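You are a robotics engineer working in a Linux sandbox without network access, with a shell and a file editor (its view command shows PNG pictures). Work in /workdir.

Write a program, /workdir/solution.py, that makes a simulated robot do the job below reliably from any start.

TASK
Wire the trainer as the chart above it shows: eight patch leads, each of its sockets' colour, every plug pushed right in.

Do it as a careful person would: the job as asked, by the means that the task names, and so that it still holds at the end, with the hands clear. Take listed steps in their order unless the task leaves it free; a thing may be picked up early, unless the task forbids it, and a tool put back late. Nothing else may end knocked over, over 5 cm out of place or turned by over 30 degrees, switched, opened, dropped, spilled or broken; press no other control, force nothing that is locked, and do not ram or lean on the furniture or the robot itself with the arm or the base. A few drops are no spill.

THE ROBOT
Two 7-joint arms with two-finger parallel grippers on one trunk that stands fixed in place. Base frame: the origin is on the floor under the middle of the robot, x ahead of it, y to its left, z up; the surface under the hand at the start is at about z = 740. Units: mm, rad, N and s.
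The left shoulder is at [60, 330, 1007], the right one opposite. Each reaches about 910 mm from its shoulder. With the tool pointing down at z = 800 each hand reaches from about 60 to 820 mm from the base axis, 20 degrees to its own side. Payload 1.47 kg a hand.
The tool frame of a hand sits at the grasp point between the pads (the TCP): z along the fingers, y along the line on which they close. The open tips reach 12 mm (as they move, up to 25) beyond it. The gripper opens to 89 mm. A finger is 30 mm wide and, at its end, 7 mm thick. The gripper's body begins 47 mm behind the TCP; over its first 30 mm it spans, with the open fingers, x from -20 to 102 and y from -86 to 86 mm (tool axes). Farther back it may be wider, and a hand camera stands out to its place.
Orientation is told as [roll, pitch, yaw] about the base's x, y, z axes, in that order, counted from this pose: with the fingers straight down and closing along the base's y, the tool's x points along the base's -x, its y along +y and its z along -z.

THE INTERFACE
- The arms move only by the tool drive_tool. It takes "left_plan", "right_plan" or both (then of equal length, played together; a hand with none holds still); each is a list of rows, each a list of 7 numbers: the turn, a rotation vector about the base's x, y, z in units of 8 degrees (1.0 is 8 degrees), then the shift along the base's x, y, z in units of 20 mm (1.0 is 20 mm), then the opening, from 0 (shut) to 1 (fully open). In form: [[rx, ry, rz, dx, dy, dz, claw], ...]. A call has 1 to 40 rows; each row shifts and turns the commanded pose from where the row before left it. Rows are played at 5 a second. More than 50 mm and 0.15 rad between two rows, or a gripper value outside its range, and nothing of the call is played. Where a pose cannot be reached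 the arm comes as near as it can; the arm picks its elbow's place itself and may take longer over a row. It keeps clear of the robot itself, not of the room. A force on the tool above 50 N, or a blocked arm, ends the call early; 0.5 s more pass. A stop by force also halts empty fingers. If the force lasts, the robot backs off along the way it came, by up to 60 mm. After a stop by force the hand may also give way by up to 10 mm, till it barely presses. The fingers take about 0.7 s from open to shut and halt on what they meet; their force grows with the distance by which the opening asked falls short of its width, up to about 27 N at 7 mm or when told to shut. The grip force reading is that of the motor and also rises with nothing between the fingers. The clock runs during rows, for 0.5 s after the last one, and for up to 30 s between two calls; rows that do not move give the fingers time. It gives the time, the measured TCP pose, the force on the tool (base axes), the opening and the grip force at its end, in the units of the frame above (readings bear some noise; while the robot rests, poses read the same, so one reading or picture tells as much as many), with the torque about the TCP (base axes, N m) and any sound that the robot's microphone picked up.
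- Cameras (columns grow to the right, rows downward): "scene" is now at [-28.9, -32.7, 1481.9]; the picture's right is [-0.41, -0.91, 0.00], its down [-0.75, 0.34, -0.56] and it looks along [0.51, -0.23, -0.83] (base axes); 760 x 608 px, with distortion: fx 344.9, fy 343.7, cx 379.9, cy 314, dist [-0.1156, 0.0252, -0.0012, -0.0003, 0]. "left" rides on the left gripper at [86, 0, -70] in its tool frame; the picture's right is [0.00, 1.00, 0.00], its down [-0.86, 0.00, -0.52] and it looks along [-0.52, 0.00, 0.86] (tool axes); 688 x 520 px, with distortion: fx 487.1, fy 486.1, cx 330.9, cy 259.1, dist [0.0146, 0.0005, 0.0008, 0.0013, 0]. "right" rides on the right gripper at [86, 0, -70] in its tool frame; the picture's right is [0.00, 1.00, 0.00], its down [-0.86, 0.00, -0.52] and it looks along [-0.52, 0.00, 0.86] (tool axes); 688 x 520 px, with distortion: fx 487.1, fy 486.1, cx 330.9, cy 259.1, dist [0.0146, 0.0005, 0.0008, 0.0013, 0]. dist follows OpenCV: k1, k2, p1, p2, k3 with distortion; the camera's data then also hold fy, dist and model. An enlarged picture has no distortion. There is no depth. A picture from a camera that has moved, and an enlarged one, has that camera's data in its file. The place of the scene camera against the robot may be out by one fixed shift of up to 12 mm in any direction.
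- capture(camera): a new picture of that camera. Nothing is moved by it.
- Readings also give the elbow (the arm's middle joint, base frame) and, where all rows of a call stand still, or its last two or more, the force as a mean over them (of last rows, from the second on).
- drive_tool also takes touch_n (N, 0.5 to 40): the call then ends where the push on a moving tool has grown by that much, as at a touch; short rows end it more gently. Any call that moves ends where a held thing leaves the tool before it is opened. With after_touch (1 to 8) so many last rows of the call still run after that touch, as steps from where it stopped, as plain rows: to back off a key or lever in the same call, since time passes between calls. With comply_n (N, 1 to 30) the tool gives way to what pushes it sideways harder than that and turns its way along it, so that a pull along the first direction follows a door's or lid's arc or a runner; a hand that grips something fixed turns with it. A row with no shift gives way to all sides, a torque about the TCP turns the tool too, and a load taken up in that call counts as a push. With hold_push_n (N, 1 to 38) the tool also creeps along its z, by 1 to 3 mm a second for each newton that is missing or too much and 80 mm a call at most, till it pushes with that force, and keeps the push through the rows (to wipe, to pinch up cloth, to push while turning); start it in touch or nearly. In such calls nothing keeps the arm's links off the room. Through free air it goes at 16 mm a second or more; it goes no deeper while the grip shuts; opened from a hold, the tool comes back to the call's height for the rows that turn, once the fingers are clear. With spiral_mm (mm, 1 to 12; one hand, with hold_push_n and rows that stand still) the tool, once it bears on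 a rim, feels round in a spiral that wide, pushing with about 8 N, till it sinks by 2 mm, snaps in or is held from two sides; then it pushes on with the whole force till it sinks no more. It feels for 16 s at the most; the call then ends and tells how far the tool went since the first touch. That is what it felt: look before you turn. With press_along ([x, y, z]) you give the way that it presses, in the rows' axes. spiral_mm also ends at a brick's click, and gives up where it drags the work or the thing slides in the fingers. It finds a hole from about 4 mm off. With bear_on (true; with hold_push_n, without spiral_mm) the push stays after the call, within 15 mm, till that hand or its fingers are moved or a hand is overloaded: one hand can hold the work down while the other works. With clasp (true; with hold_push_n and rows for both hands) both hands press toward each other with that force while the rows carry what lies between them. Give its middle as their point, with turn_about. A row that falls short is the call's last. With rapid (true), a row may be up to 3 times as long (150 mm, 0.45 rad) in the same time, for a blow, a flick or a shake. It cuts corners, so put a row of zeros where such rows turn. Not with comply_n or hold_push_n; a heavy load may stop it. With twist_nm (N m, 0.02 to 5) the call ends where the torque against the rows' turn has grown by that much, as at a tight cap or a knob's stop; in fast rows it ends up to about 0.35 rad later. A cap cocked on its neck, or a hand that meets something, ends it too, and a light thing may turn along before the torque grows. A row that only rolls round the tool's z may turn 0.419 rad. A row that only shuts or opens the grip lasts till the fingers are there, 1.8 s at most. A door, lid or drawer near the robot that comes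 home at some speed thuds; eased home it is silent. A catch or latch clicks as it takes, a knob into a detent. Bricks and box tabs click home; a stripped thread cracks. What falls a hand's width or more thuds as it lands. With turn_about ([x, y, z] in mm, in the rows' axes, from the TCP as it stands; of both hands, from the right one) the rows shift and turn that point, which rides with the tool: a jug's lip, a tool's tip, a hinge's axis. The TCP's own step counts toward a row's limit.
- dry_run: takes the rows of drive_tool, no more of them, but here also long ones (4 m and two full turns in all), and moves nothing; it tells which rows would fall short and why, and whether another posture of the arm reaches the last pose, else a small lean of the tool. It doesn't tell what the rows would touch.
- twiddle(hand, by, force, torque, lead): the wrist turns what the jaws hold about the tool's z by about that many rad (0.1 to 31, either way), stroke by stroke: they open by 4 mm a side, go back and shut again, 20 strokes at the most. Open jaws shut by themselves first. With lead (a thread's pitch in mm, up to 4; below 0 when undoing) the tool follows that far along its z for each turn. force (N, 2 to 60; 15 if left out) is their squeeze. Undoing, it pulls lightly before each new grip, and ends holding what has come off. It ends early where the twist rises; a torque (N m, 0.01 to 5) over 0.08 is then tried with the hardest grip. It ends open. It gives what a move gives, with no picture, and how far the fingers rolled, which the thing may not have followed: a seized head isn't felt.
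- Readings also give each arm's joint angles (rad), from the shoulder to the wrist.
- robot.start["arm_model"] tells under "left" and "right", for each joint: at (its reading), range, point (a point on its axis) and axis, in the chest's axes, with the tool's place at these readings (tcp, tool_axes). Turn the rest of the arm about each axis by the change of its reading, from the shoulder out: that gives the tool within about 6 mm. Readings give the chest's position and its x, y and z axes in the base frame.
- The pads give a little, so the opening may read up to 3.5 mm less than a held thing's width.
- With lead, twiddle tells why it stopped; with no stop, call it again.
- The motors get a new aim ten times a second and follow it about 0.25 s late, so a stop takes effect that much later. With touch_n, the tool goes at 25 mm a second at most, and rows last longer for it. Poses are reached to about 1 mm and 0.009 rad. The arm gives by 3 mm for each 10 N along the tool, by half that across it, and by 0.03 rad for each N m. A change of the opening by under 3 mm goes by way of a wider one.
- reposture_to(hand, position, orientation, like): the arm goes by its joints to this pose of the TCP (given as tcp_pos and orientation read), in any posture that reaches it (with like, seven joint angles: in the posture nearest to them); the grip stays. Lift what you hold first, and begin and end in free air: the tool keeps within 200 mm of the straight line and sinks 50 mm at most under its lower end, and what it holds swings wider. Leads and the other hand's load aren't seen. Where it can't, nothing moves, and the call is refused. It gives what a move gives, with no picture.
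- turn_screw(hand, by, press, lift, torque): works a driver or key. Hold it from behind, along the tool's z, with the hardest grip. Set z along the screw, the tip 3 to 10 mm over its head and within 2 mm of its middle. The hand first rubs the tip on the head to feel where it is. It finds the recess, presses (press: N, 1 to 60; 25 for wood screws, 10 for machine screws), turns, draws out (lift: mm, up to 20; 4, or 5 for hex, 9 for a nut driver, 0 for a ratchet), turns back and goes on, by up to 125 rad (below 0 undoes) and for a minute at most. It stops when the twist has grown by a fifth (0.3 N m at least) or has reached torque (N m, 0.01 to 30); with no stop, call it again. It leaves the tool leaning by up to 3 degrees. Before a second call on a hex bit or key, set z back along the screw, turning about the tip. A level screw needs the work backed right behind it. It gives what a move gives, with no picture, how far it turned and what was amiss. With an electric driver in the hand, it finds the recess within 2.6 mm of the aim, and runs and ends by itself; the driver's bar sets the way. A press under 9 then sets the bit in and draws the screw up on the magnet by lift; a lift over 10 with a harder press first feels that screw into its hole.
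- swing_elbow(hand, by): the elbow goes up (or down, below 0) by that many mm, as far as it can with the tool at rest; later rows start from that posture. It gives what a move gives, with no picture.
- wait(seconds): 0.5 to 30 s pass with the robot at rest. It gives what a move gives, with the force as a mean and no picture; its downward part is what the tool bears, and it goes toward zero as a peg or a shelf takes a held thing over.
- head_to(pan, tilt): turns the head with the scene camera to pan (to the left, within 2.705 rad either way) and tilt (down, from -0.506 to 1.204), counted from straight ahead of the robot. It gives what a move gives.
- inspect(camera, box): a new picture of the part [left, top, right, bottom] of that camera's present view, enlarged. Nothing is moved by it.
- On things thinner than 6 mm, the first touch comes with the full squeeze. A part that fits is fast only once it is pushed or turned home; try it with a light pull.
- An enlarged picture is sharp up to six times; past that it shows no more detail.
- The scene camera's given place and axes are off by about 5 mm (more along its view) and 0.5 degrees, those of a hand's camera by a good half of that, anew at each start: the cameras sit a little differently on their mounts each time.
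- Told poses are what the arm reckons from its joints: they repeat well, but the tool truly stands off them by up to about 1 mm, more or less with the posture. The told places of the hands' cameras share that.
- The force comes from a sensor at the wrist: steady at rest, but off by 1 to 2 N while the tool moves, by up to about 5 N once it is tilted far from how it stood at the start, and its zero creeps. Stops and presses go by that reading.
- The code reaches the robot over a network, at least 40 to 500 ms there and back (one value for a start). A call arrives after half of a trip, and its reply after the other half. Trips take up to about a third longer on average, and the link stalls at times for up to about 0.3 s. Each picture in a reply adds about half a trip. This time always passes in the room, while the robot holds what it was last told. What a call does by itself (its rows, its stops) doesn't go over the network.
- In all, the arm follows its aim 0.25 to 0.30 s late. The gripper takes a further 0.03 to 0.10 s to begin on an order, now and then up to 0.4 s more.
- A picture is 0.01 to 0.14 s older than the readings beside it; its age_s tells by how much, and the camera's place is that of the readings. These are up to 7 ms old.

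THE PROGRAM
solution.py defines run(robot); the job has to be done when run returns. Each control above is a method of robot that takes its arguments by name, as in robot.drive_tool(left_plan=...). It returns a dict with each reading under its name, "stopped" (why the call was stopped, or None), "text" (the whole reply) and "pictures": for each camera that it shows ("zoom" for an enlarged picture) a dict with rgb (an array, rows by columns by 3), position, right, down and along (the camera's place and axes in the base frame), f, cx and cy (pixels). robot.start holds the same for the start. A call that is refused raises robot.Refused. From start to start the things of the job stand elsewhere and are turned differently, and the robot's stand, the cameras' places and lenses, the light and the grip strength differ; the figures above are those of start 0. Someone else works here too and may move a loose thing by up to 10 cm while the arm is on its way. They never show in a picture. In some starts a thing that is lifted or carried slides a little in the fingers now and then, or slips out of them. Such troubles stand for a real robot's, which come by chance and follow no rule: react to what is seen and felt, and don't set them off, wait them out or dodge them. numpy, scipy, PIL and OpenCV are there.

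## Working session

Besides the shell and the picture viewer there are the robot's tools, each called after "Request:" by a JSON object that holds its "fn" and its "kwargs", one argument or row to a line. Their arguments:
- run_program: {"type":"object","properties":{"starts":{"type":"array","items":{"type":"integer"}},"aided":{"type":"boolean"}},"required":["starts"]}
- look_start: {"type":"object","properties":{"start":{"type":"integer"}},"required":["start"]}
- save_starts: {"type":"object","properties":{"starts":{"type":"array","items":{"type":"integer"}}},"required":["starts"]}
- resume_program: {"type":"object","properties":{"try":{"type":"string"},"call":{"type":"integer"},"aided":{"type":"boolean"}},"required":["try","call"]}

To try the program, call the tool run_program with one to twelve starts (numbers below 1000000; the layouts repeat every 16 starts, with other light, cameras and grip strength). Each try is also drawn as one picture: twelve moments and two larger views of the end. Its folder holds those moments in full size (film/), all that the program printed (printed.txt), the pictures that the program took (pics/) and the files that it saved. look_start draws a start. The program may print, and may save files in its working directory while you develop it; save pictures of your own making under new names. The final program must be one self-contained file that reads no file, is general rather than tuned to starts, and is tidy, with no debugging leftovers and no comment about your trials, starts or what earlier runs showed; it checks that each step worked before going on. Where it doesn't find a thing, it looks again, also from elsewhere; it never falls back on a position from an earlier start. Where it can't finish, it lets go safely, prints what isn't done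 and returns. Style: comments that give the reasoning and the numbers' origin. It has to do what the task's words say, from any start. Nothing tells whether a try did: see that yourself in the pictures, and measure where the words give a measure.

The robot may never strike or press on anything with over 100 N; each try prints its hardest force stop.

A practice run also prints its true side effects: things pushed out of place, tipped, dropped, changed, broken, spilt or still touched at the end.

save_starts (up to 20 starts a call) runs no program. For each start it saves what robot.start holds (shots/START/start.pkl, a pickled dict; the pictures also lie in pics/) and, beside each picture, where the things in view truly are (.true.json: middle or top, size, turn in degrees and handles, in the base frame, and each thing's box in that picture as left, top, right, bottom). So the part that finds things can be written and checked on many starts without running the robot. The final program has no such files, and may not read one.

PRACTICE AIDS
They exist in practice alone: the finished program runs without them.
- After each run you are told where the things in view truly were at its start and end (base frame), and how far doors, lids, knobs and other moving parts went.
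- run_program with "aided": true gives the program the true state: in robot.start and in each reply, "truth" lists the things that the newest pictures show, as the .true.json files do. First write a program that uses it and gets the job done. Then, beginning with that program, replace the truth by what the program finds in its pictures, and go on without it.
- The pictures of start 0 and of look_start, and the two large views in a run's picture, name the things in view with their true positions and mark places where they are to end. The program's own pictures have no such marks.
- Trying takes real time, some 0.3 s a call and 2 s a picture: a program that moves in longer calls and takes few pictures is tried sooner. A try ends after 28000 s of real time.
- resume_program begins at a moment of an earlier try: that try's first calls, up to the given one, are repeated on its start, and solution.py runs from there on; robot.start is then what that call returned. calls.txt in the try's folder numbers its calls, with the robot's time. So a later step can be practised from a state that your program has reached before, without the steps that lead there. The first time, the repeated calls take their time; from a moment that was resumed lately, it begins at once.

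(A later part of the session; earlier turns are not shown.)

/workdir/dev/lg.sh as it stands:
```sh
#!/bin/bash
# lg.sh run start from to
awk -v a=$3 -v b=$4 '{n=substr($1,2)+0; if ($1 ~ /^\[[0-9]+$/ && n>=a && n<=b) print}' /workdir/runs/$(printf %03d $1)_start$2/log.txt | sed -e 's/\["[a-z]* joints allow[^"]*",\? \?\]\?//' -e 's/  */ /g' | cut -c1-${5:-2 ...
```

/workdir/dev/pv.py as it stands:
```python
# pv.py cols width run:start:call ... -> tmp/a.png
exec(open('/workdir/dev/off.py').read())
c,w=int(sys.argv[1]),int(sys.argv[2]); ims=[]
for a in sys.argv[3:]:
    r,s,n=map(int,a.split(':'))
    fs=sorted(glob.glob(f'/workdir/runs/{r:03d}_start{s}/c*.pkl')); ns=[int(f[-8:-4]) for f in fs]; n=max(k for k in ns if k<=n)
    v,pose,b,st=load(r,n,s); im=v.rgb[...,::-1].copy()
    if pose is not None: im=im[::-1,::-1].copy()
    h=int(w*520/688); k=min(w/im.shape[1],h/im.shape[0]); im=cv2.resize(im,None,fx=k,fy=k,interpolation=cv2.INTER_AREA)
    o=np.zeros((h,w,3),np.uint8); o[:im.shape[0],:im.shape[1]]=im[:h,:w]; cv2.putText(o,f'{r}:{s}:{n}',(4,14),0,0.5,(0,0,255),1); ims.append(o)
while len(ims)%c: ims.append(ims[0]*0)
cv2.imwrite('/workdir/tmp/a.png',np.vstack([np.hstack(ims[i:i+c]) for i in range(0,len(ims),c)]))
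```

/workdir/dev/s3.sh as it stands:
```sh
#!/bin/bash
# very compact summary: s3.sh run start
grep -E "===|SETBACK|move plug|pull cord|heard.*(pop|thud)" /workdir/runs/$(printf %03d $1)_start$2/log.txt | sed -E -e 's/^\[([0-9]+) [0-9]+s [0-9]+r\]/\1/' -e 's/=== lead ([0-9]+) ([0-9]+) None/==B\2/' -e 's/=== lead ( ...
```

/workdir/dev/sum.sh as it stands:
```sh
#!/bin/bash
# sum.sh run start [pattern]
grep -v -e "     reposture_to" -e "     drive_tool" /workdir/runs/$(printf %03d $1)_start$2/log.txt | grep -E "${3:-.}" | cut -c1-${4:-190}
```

```bash
cd /workdir && for s in 21 25; do dev/s3.sh 16 $s 40 | cut -c1-900; done; dev/sum.sh 16 25 "free plug|===|survey" 200 | sed -E 's/^\[([0-9]+) [^]]*\]/\1/; s/  */ /g' | awk '$1>=250 && $1<=345' | cut -c1-200
```

```text
 B12@12 B13@44 B14@74 T5@101 B15@125 T6@155 T7@180 B11@205 T3@240 {245 move plug yellow [-145 -190 6 ]} {259 !! not taken} B10@260 T4@295 T2@320 {339 !! the fingers didn't close on the y} T2@342 {352 !! the fingers didn't close on the y} T2@355 {370 !! STOP touch} T2@371 {405 !! the yellow plug slipped out of th} T2@409 {427 !! the yellow plug isn't where it wa} T2@428 {439 !! the yellow plug isn't where it wa} T2@440 {452 !! the yellow plug isn't where it wa} T2@453 {456 move plug yellow [-61 96 6 ]} {471 !! not taken} T2@472 T3@505 {518 !! not taken} T3@519 {529 !! not taken} T3@530 {540 !! not taken} T3@541 {551 !! not taken} T3@552 {562 !! not taken} T3@563 {573 !! not taken} T3@574 {584 !! not taken} T3@585 {595 !! not taken} T3@596 {606 !! not taken} T3@607 {617 !! not taken} T3@618 {628 !! not taken} B9@629 B8@660 T1@697 T0@724
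 B12@12 B13@45 B14@74 T5@101 B15@125 T6@153 T7@177 {194 !! the fingers didn't close on the g} T7@197 {243 !! the pin didn't go into socket 7} T7@248 B11@274 T3@304 {320 !! the yellow plug slipped out of th} T3@322 B10@355 T4@396 {414 !! the fingers didn't close on the y} T4@417 T2@440 {452 !! not taken} T2@453 {463 !! not taken} T2@464 {474 !! not taken} T2@475 {485 !! not taken} T2@486 {496 !! not taken} T2@497 {507 !! not taken} T2@508 {518 !! not taken} T2@519 {529 !! not taken} T2@530 {540 !! not taken} T2@541 {551 !! not taken} T2@552 {562 !! not taken} T2@563 {573 !! not taken} B9@574 B8@603 T1@634 T0@659 {662 move plug red [-164 -10 6 ]} {666 !! the fingers came down on somethin} T0@669 {671 move plug red [-164 -9 6 ]} {674 !! the left hand fell short of its p} T0@677 {679 move plug red [-164 -9 6 ]} {684 !! the left hand fell short of its p} T0@687 {692 move plug red [-164 -10 6 
250 survey [-150. 94.] y(-121,232) 0.86 c3/0 y(-83,233) 0.86 c100/0 g(-182,131) 0.91 c0/0
250 free plug doubts [12] [[32.0]]
250 free plug 12 [-182.08 131.26 6.5 ] [0.2 0.98 0. ] expected [-195. 151. 6.5] [0. 1. 0.]
274 === lead 2 11 None
277 survey [-40. 290.] r(-87,105) 0.97 c0/0 r(-124,113) 0.97 c0/0 y(-83,232) 0.93 c89/0 y(-40,205) 0.96 c73/0 y(-121,231) 0.95 c2/0 b(73,240) 0.81 c0/0 b(35,239) 0.80 c0/0
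303 survey [-150. 136.] r(-88,105) 0.90 c0/0 r(-125,113) 0.89 c0/0 y(-174,185) 0.89 c0/0
303 free plug doubts [11] [[33.0]]
303 free plug 11 [-174.04 185.96 6.5 ] [-0.1 0.99 0. ] expected [-195. 193. 6.5] [0. 1. 0.]
304 === lead 3 13 13
307 survey [-106. -158.] r(-92,94) 0.46 c0/0 y(-130,-206) 0.91 c0/0
307 free plug doubts [13] [[79.0]]
307 free plug 13 [-130.15 -206.21 6.5 ] [-0.17 -0.99 0. ] expected [-129.9 -206.13 6.5 ] [-0.16 -0.99 0. ]
322 === lead 3 13 13
325 survey [-107. -158.] 
328 survey [-107. -158.] r(-88,107) 0.93 c0/0 r(-126,111) 0.68 c0/0
330 survey [-110. 27.] r(-89,108) 0.94 c0/0 r(-126,116) 0.96 c0/0 y(-4,210) 0.96 c0/0 y(-42,209) 0.93 c89/0 y(-175,186) 0.96 c0/0 b(71,242) 0.95 c0/0 b(33,240) 0.94 c0/0
330 free plug doubts [13, 11] [[2154.0, 2158.0, 224.0], [1154.0, 1141.0, 5.0]]
330 free plug 13 [-175.48 186.74 6.5 ] [-0.12 0.99 0. ] expected [-130.15 -206.21 6.5 ] [-0.17 -0.99 0. ]
330 free plug 11 [-42.47 209.13 6.5 ] [ 0.03 -1. 0. ] expected [-174.04 185.96 6.5 ] [-0.1 0.99 0. ]
332 survey [-110. -153.] r(-125,115) 0.91 c0/0 r(-88,107) 0.93 c0/0 y(-174,181) 0.51 c0/0
332 free plug doubts [13] [[199.0]]
332 free plug 13 [-174.98 182. 6.5 ] [-0.16 0.99 0. ] expected [-130.15 -206.21 6.5 ] [-0.17 -0.99 0. ]
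```

```bash
cd /workdir && dev/lg.sh 16 16 596 660 420 | sed -E 's/ q \[[^]]*\]//; s/ [0-9]+s [0-9]+r\]/]/; s/[0-9.]+s [0-9.]+r //' | grep -vE "reposture_to" | cut -c1-260
```

```text
[596] shot
[596] === lead 1 8 None
[596] way in 8 left (np.float64(0.0), 80)
[596] way in 8 right (np.float64(4.0), 0)
[596] way in 1 left (np.float64(0.1), 33)
[596] way in 1 right (np.float64(0.4), -33)
[598] survey [-40. 290.] r(-186,303) 0.94 c0/0
[600] survey [ 60. 330.] 
[602] survey [-150. 330.] r(-186,303) 0.95 c0/0
[604] survey [-130. 0.] r(-186,305) 0.70 c0/0
[606] survey [-60. 520.] r(-185,301) 0.84 c0/0
[611] survey [-110. -230.] 
[613] survey [ 40. -330.] 
[613] SETBACK no blue lead could be taken
[614] shot
[614] === lead 1 8 None
[614] way in 8 left (np.float64(0.0), 80)
[614] way in 8 right (np.float64(4.0), 0)
[614] way in 1 left (np.float64(0.1), 33)
[614] way in 1 right (np.float64(0.4), -33)
[618] survey [-40. 290.] r(-186,304) 0.94 c0/0
[620] survey [ 60. 330.] 
[623] survey [-150. 330.] r(-185,304) 0.94 c0/0
[625] survey [-130. 0.] r(-186,305) 0.66 c0/0
[627] survey [-60. 520.] r(-186,303) 0.88 c0/0
[632] survey [-110. -230.] 
[634] survey [ 40. -330.] 
[634] SETBACK no blue lead could be taken
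[635] shot
[635] === lead 1 8 None
[635] way in 8 left (np.float64(0.0), 80)
[635] way in 8 right (np.float64(4.0), 0)
[635] way in 1 left (np.float64(0.1), 33)
[635] way in 1 right (np.float64(0.4), -33)
[638] survey [-40. 290.] r(-186,305) 0.89 c0/0
[640] survey [ 60. 330.] r(-185,304) 0.81 c0/0 b(148,187) 0.70 c0/0 b(120,213) 0.60 c0/0
[640] lay [120.68 213.53 6.5 ] 4.3 [-195. 5. 6.5] [ 0. -1. 0.] heading [ 0. -1. 0.]
[640] take left blue [120.68 213.53 6.5 ] [-0.54 -0.84 0. ] Grip(slant=60.0, twist=35, behind=19.0, opening=47.0) (7.318045150488615, 0.0) 3.6646516641531193
[641] drive_tool left [ 527.7 120.3 1073.7] F [0.7 0.2 0.8] w 46.8 'stops so far: 1, the hardest at 50 N']
[644] close look []
[645] drive_tool left [649.3 42.1 864.1] F [0.8 0.2 0.9] w 47.3 'stops so far: 1, the hardest at 50 N']
[646] close look [([-5.3, -10.7], np.float64(0.72))]
[647] drive_tool left [633.1 -10.1 797.1] F [0.8 0.5 1.1] w 47.3 'stops so far: 1, the hardest at 50 N']
[648] drive_tool left [633. -9.6 776.7] F [0.9 0.7 1.1] w 47.3 'stops so far: 1, the hardest at 50 N']
[649] drive_tool left [632.2 -10.1 768.2] F [0.9 0.6 1.5] w 47.3 stopped in row 5 (left hand): TOUCH 'stops so far: 1, the hardest at 50 N']
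[649] touch [-0.21 -0.2 -1. ]
[651] drive_tool left [633.5 -9.7 769.7] F [0.4 1.2 3.9] w 12.1 'stops so far: 1, the hardest at 50 N']
[652] drive_tool left [632.3 -10.1 794.3] F [0.9 0.4 0.6] w 12.1 'stops so far: 1, the hardest at 50 N']
[653] drive_tool left [625.6 -6.4 955.1] F [0.8 0.2 1. ] w 12.1 stopped in row 8 (left hand): TOUCH 'stops so far: 1, the hardest at 50 N']
[654] drive_tool left [628.2 -5.5 940.4] F [-6.7 5.5 3. ] w 12.1 stopped in row 5 (left hand): the force on the tool passed its limit at 70 N (the readings are from after the stop); the commanded pose is now the measured one 'stops so far: 2, the hardest at 70
[654] SETBACK the left hand was stopped: stopped in row 5 (left hand): the force on the tool passed its limit at 70 N (the readings are from after the stop); the commanded pose is now the measured one
[655] drive_tool left [339. -7.6 960.4] F [0.9 0.4 1. ] w 12.1 'stops so far: 2, the hardest at 70 N']
[656] drive_tool left [339.2 -7.3 805.4] F [1. 0.8 2.3] w 12.1 stopped in row 33 (left hand): TOUCH 'stops so far: 2, the hardest at 70 N']
[657] drive_tool left [339.1 -7.6 805.3] F [0.8 0.3 1.4] w 25.7 'stops so far: 2, the hardest at 70 N']
[658] drive_tool left [340.3 20.5 861. ] F [1.1 0.3 1.1] w 25.7 'stops so far: 2, the hardest at 70 N']
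[659] drive_tool left [341. 19.3 911.8] F [0.8 0.5 1.3] w 25.7 'stops so far: 2, the hardest at 70 N']
[660] shot
[660] === lead 1 8 None
[660] way in 8 left (np.float64(0.0), 80)
[660] way in 8 right (np.float64(4.0), 0)
[660] way in 1 left (np.float64(0.1), 33)
[660] way in 1 right (np.float64(0.4), -33)
```

```bash
cd /workdir && python dev/pv.py 2 560 16:16:600 16:16:640 16:16:650 16:16:660
```

```text
(no output)
```

View /workdir/tmp/a.png

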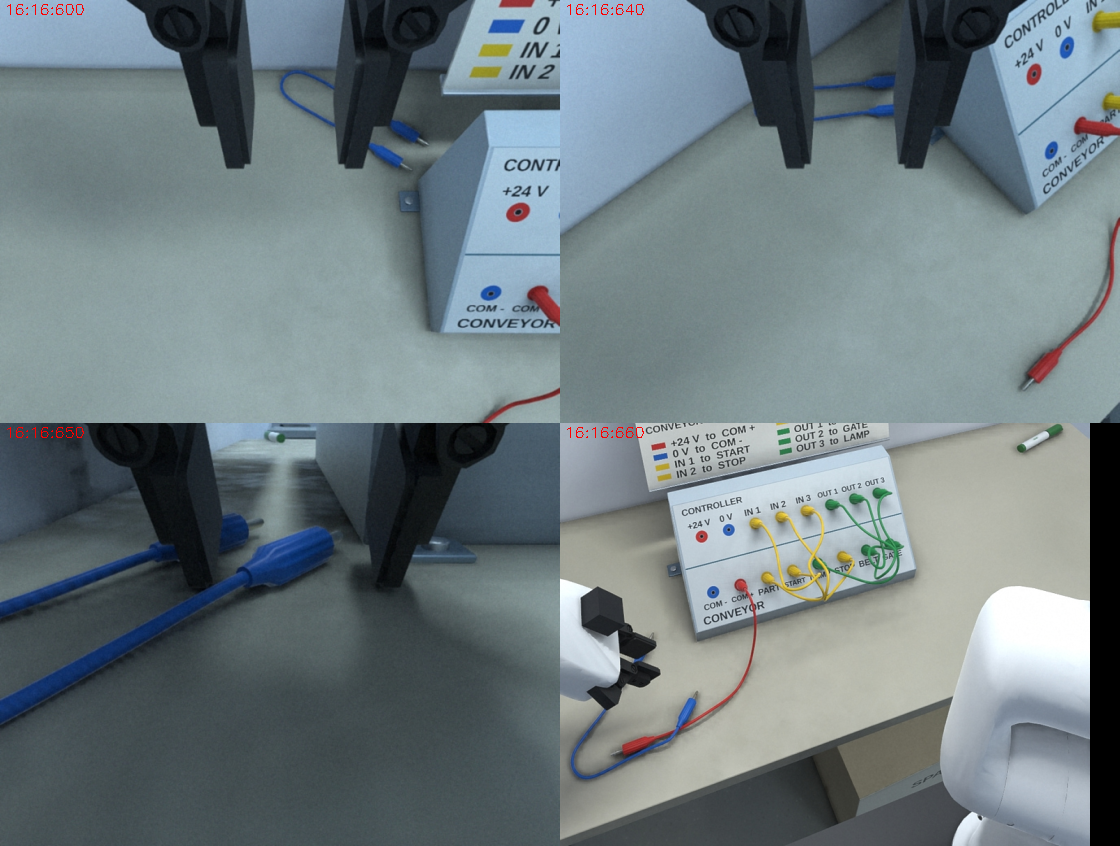

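```bash
cd /workdir && dev/lg.sh 16 18 330 375 300 | sed -E 's/ q \[[^]]*\]//; s/ [0-9]+s [0-9]+r\]/]/; s/[0-9.]+s [0-9.]+r //' | grep -vE "reposture_to|drive_tool" | cut -c1-170;  dev/lg.sh 16 21 505 518 300 | sed -E 's/ q \[[^]]*\]//; s/ [0-9]+s [0-9]+r\]/]/; s/[0-9.]+s [0-9.]+r //' | grep -vE "reposture_to|drive_tool" | cut -c1-170
```

```text
[331] survey [-120. -282.] y(-174,-206) 0.82 c0/0 g(-176,-361) 0.90 c0/0
[331] free plug doubts [15] [[40.0]]
[331] free plug 15 [-176.91 -361.63 6.5 ] [-0.38 -0.93 0. ] expected [-150. -349. 6.5] [-0. -1. 0.]
[331] way in 6 left (np.float64(0.4), 33)
[331] way in 6 right (np.float64(0.2), -40)
[332] take left green [-176.91 -361.63 6.5 ] [-0.38 -0.93 0. ] Grip(slant=60.0, twist=0, behind=19.0, opening=26.0) (0.0, 0.0) 1.6924228205519496
[337] close look [([0.2, 1.3], np.float64(0.82))]
[340] touch [ 0.18 0.29 -1.17]
[344] swivel 0.5 0.3 [-0.32 -0.69 0.38 2.76 0.73 1.36 0.87] [-1.93 -0.77 1.27 2.06 0.91 1.91 2.61]
[347] gripped front 0.6 (53) rear 1.7 (0.060)
[347] rings [3, 4, 6, 7] bench [-1.1 -0.33 -1.01] hole [-0.01 -0.08 -0.01]
[349] probe (0, 0) from [-9.42 0.25 0.15] to [ 7.84 -0.5 -0.14] F [-4.88 0.61 -1. ]
[351] push True [18.7 0.35 -0.4 ] F [-3.82 2.22 -0.73]
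[356] shot
[356] === lead 7 12 12
[359] survey [-131. 41.] r(-90,243) 0.82 c0/0 r(-128,242) 0.79 c87/0 y(24,231) 0.85 c0/0 y(-13,231) 0.80 c0/0 y(-216,169) 0.78 c0/0 y(-180,158) 0.80 c0/0
[361] survey [-131. 41.] r(-89,245) 0.93 c0/0 r(-126,247) 0.86 c89/0 y(-10,233) 0.96 c0/0 y(-179,159) 0.86 c0/0 y(27,233) 0.96 c0/0 y(-216,171) 0.85 c0/0 y(-166,-187) 0.4
[363] survey [-110. 69.] r(-127,247) 0.90 c84/0 r(-89,245) 0.94 c0/0 y(-173,-204) 0.96 c0/0 y(-12,233) 0.94 c0/0 y(25,232) 0.97 c0/0 y(-216,171) 0.96 c0/0 y(-180,158) 0.9
[366] survey [-110. -111.] r(-128,244) 0.84 c88/0 r(-91,242) 0.85 c0/0 y(-174,-206) 0.96 c0/0 y(-217,169) 0.90 c0/0 y(-181,157) 0.90 c0/0 g(-283,-26) 0.45 c0/0
[366] way in 7 left (np.float64(0.4), 33)
[366] way in 7 right (np.float64(0.1), -33)
[369] survey [-255. 73.] r(-91,244) 0.88 c0/0 r(-128,246) 0.85 c102/0 y(-217,171) 0.85 c0/0 y(-181,159) 0.88 c0/0 y(-172,-197) 0.41 c0/0
[369] SETBACK the free green plug couldn't be taken as it lay
[370] shot
[370] === lead 7 12 12
[372] survey [-131. 41.] r(-90,243) 0.82 c0/0 r(-128,246) 0.82 c90/0 y(23,231) 0.82 c0/0 y(-13,231) 0.84 c0/0 y(-217,170) 0.79 c0/0 y(-181,158) 0.81 c0/0 y(-167,-184) 0.4
[374] survey [-131. 41.] r(-89,245) 0.93 c0/0 r(-127,247) 0.88 c89/0 y(-11,233) 0.95 c0/0 y(27,233) 0.96 c0/0 y(-180,159) 0.88 c0/0 y(-216,171) 0.84 c0/0 y(-165,-185) 0.4
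[505] shot
[505] === lead 3 13 13
[510] survey [-138. -154.] 
[512] survey [-138. -154.] r(-194,141) 0.65 c0/0
[514] survey [-110. 27.] r(-177,112) 0.97 c0/0 r(-139,145) 0.97 c0/0 g(-66,-128) 0.57 c188/113
[516] survey [-110. -153.] r(-176,113) 0.89 c0/0 r(-138,146) 0.78 c0/0 g(-73,-101) 0.53 c45/0 g(-72,-10) 0.46 c25/0
[516] way in 3 left (np.float64(0.4), 33)
[516] way in 3 right (np.float64(0.4), -33)
[518] survey [-255. -199.] 
[518] SETBACK the free yellow plug couldn't be taken as it lay
```

```bash
cd /workdir && python dev/pv.py 3 460 16:18:356 16:18:366 16:18:369 16:21:505 16:21:516 16:21:518
```

```text
(no output)
```

View /workdir/tmp/a.png

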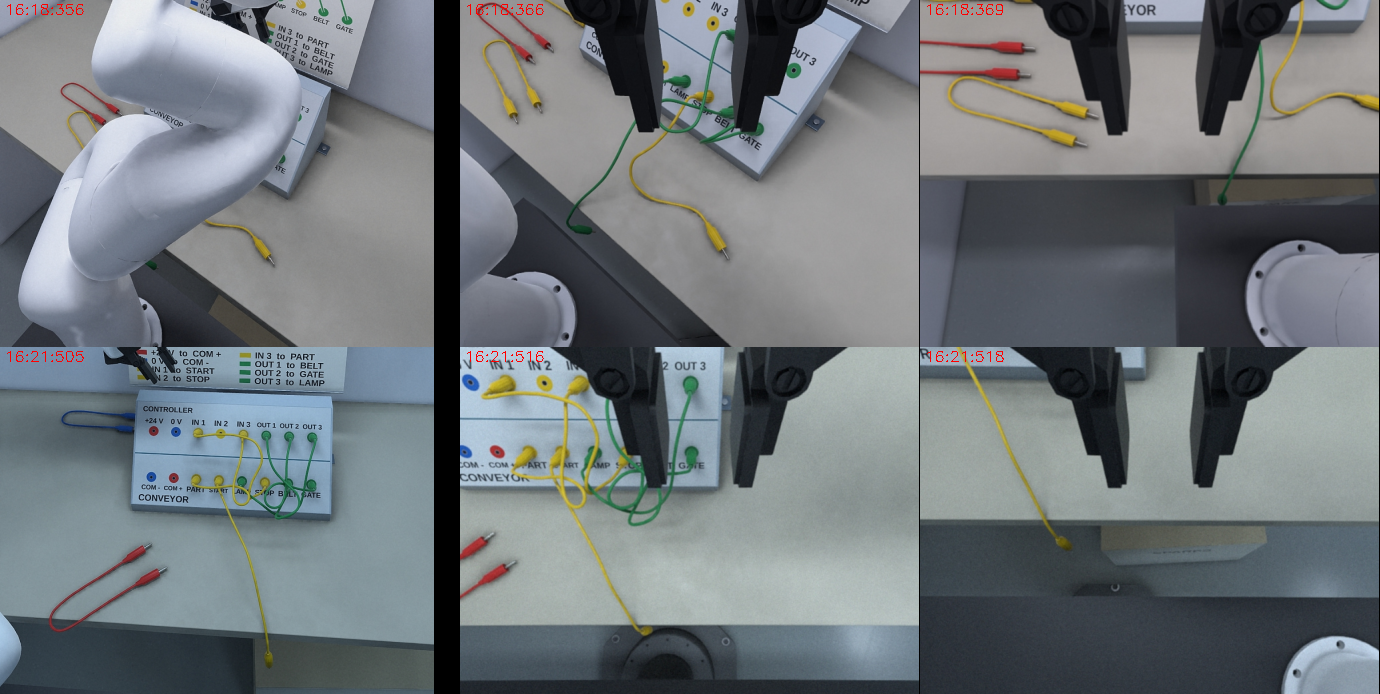

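```bash
cd /workdir && dev/lg.sh 16 25 659 687 520 | sed -E 's/ [0-9]+s [0-9]+r\]/]/; s/[0-9.]+s [0-9.]+r //; s/F \[[^]]*\] //' | grep -vE "way in|doubts" | cut -c1-330; dev/s3.sh 16 30 40 | cut -c1-1200
```

```text
[659] shot
[659] === lead 0 9 9
[660] reposture_to left [ 618.3 102.1 1076.2] w 26.0 q [-0.45 0.99 1.65 1.15 -0.9 1.72 -1.97] 
[661] reposture_to left [467.7 -13.6 988.7] w 26.0 q [-0.19 1.12 1.63 1.28 -0.8 1.89 -1.92] 
[662] survey [-128. 27.] r(-164,-10) 0.90 c0/0
[662] free plug 9 [-164.82 -10.9 6.5 ] [-0.72 -0.69 0. ] expected [-162.66 -11.85 6.5 ] [-0.7 -0.71 0. ]
[662] move plug red [-164.82 -10.9 6.5 ] to [-195. -67. 6.5] [-0. -1. 0.] (90, 180, 19.0, 26.0) 0.0
[662] take left red [-164.82 -10.9 6.5 ] [-0.72 -0.69 0. ] Grip(slant=90, twist=180, behind=19.0, opening=26.0) (0.0, 0.0) 0.0
[663] reposture_to left [454.3 -36.2 861. ] w 26.0 q [-0.33 1. 1.43 1.84 -1.04 1.31 -0.98] 
[664] close look [([3.0, 3.3], np.float64(0.88))]
[665] drive_tool left [460.7 -33.8 797.2] w 26.8 q [-0.3 1.05 1.3 1.87 -1.14 1.18 -0.93] 
[666] drive_tool left [465.5 -33.9 792.8] w 26.8 q [-0.29 1.05 1.28 1.88 -1.16 1.15 -0.92] stopped in row 4 (left hand): TOUCH 
[666] touch [ 9.04 -0.62 27.8 ]
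[666] SETBACK the fingers came down on something
[667] drive_tool left [470.1 -33.7 854.8] w 26.0 q [-0.35 0.98 1.39 1.86 -1.08 1.23 -0.95] 
[668] drive_tool left [470.2 -33.6 904.8] w 26.0 q [-0.37 0.92 1.47 1.81 -0.99 1.31 -0.99] 
[669] shot
[669] === lead 0 9 9
[670] reposture_to left [467.4 -11.9 988.1] w 26.0 q [-0.2 1.03 1.52 1.28 -0.69 1.83 -1.97] 
[671] survey [-130. 28.] r(-164,-9) 0.90 c0/0
[671] free plug 9 [-164.33 -9.93 6.5 ] [-0.7 -0.71 0. ] expected [-164.82 -10.9 6.5 ] [-0.72 -0.69 0. ]
[671] move plug red [-164.33 -9.93 6.5 ] to [-195. -7. 6.5] [-0. -1. 0.] (90, 180, 28, 26.0) 0.0
[671] take left red [-164.33 -9.93 6.5 ] [-0.7 -0.71 0. ] Grip(slant=90, twist=180, behind=28, opening=26.0) (0.0, 0.0) 0.0
[672] reposture_to left [460.7 -28.5 861.3] w 26.0 q [-0.31 0.84 1.3 1.85 -0.89 1.18 -1.05] 
[673] close look [([1.8, 2.9], np.float64(0.86))]
[674] drive_tool left [467.8 -26. 798.6] w 27.2 q [-0.26 0.9 1.17 1.89 -0.98 1.05 -0.98] 
[674] SETBACK the left hand fell short of its pose
[675] drive_tool left [467. -26. 863.5] w 26.0 q [-0.32 0.82 1.29 1.86 -0.88 1.16 -1.03] 
[676] drive_tool left [467.2 -25.8 913.6] w 26.0 q [-0.35 0.76 1.36 1.8 -0.8 1.25 -1.08] 
[677] shot
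[677] === lead 0 9 9
[678] reposture_to left [467.1 -11.6 988.6] w 26.0 q [-0.19 0.95 1.42 1.3 -0.6 1.78 -2.03] 
[679] survey [-129. 28.] r(-164,-9) 0.93 c0/0
[679] free plug 9 [-164.69 -9.77 6.5 ] [-0.7 -0.72 0. ] expected [-164.33 -9.93 6.5 ] [-0.7 -0.71 0. ]
[679] move plug red [-164.69 -9.77 6.5 ] to [-165. 307. 6.5] [0. 1. 0.] (90, 180, 8, 26.0) 0.7640899503164129
[679] take left red [-164.69 -9.77 6.5 ] [-0.7 -0.72 0. ] Grip(slant=90, twist=180, behind=8, opening=26.0) (0.0, 0.0) 0.7640899503164129
[680] reposture_to left [ 377.1 -309.5 1271.3] w 26.0 q [ 0.02 0.81 1.45 1.4 0.65 0.54 -0.99] 
[681] reposture_to left [ 326.8 -256.5 1109.3] w 26.0 q [ 0.23 0.67 1.5 1.52 1.9 -0.73 0.03] 
[682] reposture_to left [446.4 -42.8 860.7] w 26.0 q [ 0.47 1. 0.74 1.02 2.52 -1.32 1.9 ] 
[683] close look [([2.5, 2.0], np.float64(0.85))]
[684] drive_tool left [454.5 -40.5 797.8] w 27.2 q [ 0.46 1.06 0.69 1.1 2.48 -1.18 1.96] 
[684] SETBACK the left hand fell short of its pose
[685] drive_tool left [454.2 -40.9 862.7] w 26.0 q [ 0.46 0.99 0.73 1.02 2.51 -1.31 1.93] 
[686] drive_tool left [453.6 -40.4 912.1] w 26.0 q [ 0.48 0.97 0.76 0.91 2.52 -1.43 1.89] 
[687] shot
[687] === lead 0 9 9
 B12@13 B13@46 B14@77 T5@103 B15@127 T6@156 T7@180 {196 !! the fingers didn't close on the g} T7@199 {214 !! the fingers didn't close on the g} T7@217 {232 THUD} {233 !! the fingers didn't close on the g} T7@236 {251 !! STOP touch} T7@252 {264 !! the fingers didn't close on the g} T7@267 {277 !! the fingers didn't close on the g} T7@280 {296 !! STOP touch} T7@297 {321 !! STOP touch} B11@322 T3@363 T7@388 {405 !! the right arm was stopped: stoppe} T7@407 {420 !! the fingers didn't close on the g} T7@423 {434 !! the fingers didn't close on the g} T7@437 {438 THUD} {456 !! the left hand can't be turned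 wit} B10@462 T4@491 T2@516 B9@540 {554 !! STOP the held thing left the tool} B9@556 B8@589 T1@618 T0@645
```

```bash
cd /workdir && dev/lg.sh 16 25 650 660 420 | sed -E 's/ q \[[^]]*\]//; s/ [0-9]+s [0-9]+r\]/]/; s/[0-9.]+s [0-9.]+r //; s/F \[[^]]*\] //' | cut -c1-200; grep -E "^\[(665|674|684) " runs/016_start25/log.txt | cut -c1-600; grep -E "^(665|674|684) " runs/016_start25/err.txt; python dev/pv.py 3 460 16:25:659 16:25:664 16:25:683
```

```text
[650] gripped front 0.4 (81) rear 1.4 (0.075)
[650] rings [0, 1, 2] bench [ 0.47 -1.4 -0.55] hole [-0. 0.01 -0. ]
[651] drive_tool left [608.5 77. 913.5] w 12.0 
[652] drive_tool left [620.8 76.6 901. ] w 12.0 
[652] probe (0, 0) from [-9.44 0.14 -0.17] to [ 8.06 -0.27 -0.17] F [-4.1 -1.23 0.44]
[653] drive_tool left [627.6 76.6 895.9] w 12.0 'heard: snap']
[654] drive_tool left [626.9 76.7 895.9] w 12.0 
[654] push True [16.02 0.46 -0.76] F [-2.76 -1.88 0.86]
[655] drive_tool left [627.2 77.1 894.7] w 17.2 
[656] drive_tool left [634.9 102.4 943.2] w 17.2 
[658] drive_tool left [ 631.3 121.9 1032.9] w 26.0 
[659] shot
[659] === lead 0 9 9
[660] reposture_to left [ 618.3 102.1 1076.2] w 26.0 
[665 1164s 2221r]     drive_tool left 1.8s 6.8r [460.7 -33.8 797.2] F [5.5 0.3 5.8] w 26.8 q [-0.3   1.05  1.3   1.87 -1.14  1.18 -0.93]  ["left joints allow a turn about the tool's z of: [2.094, -5.236]"]
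[674 1177s 2253r]     drive_tool left 1.9s 5.2r [467.8 -26.  798.6] F [7.3 1.1 7.2] w 27.2 q [-0.26  0.9   1.17  1.89 -0.98  1.05 -0.98]  ["left joints allow a turn about the tool's z of: [2.094, -5.236]"]
[674 1179s 2253r] SETBACK the left hand fell short of its pose
[684 1195s 2289r]     drive_tool left 1.8s 4.3r [454.5 -40.5 797.8] F [7.9 0.5 7.5] w 27.2 q [ 0.46  1.06  0.69  1.1   2.48 -1.18  1.96]  ["left joints allow a turn about the tool's z of: [5.236, -1.396]"]
[684 1197s 2289r] SETBACK the left hand fell short of its pose
665 drive_tool 4.24 -0.52 4.2 0.87 8.0 0
674 drive_tool 6.24 -0.16 5.6 1.02 10.3 0
684 drive_tool 6.26 0.6 4.8 1.27 10.9 0
```

View /workdir/tmp/a.png

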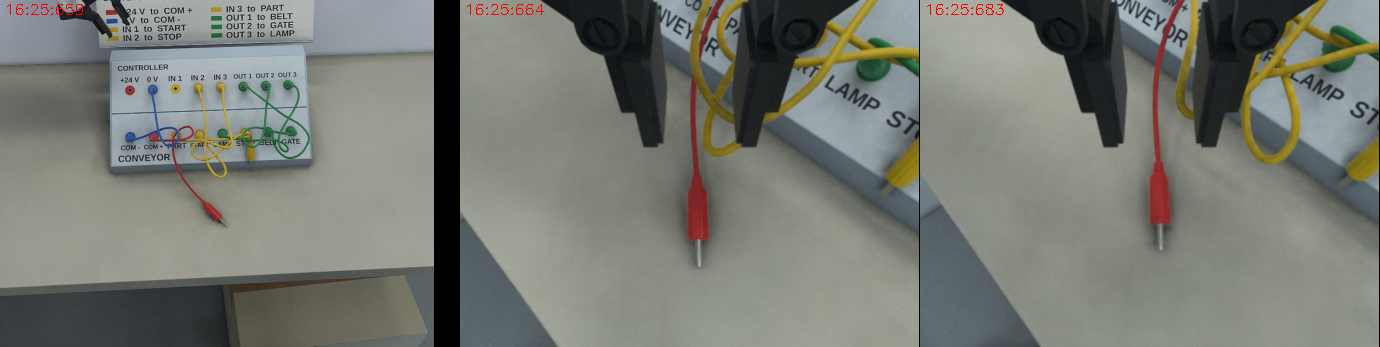

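```bash
cd /workdir && cat > tmp/gr.py <<'E'
import re,glob,sys
rows=[]
for f in sorted(glob.glob(f'/workdir/runs/{int(sys.argv[1]):03d}_start*/log.txt')):
    L=open(f).read().splitlines(); s=f.split('start')[1].split('/')[0]
    for i,l in enumerate(L):
        m=re.search(r'^\[(\d+) .*gripped front (\S+) \((\d+)\) rear (\S+) \((\S+)\)',l)
        if m:
            n=0;ok=None
            for k in L[i+1:i+60]:
                if '] probe' in k: n+=1
                if '] push' in k: ok=True;break
                if 'gripped' in k or 'SETBACK' in k: ok=False;break
            rows.append((float(m[4]),float(m[2]),int(m[3]),float(m[5]),n,ok,s,m[1]))
import numpy as np
r=np.array([x[:2] for x in rows]); print(len(rows),np.percentile(r,[2,10,50,90,98],axis=0).T)
for x in sorted(rows):
    if x[4]!=1 or not x[5] or abs(x[0]-1.5)>2 or abs(x[1])>1.8: print(x)
E
python tmp/gr.py 16
```

```text
200 [[-2.006  0.2    1.4    2.3    5.404]
 [-2.212 -0.9   -0.05   1.1    1.702]]
(-3.5, -0.2, 48, 0.029, 1, True, '30', '379')
(-3.0, 3.3, 40, 0.023, 1, True, '18', '68')
(-2.7, -1.1, 65, 0.077, 5, False, '18', '656')
(-2.3, 1.6, 113, 0.123, 1, True, '17', '31')
(-2.0, -3.3, 69, 0.135, 4, True, '16', '493')
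(-1.4, -3.0, 70, 0.127, 1, True, '25', '385')
(-1.3, -2.8, 95, 0.059, 1, True, '17', '422')
(-0.9, 1.9, 89, 0.182, 1, True, '17', '392')
(-0.6, -2.2, 49, 0.062, 1, True, '18', '699')
(0.9, 2.6, 75, 0.159, 1, True, '19', '239')
(1.5, 1.1, 61, 0.068, 3, False, '19', '375')
(1.6, -0.0, 63, 0.178, 4, True, '31', '434')
(1.8, -1.9, 25, 0.106, 5, False, '29', '427')
(1.9, 1.4, 76, 0.044, 1, False, '28', '778')
(2.1, -1.5, 23, 0.128, 5, False, '29', '410')
(2.2, 0.7, 49, 0.14, 1, False, '18', '222')
(2.2, 1.2, 87, 0.067, 5, False, '25', '228')
(2.3, 1.1, 31, 0.071, 5, False, '25', '211')
(2.4, 1.5, 35, 0.087, 5, False, '16', '351')
(2.9, 0.9, 78, 0.094, 2, True, '19', '125')
(4.0, -0.1, 80, 0.073, 5, False, '18', '639')
(4.2, 0.4, 31, 0.059, 5, False, '16', '334')
(4.7, -1.6, 102, 0.072, 1, True, '18', '839')
(5.4, -1.2, 26, 0.167, 5, False, '28', '527')
(5.6, -2.8, 129, 0.166, 1, True, '18', '304')
(5.7, -1.5, 35, 0.099, 1, True, '16', '696')
(6.7, -0.8, 20, 0.085, 5, False, '17', '165')
(6.7, 0.6, 28, 0.073, 5, False, '17', '182')
```

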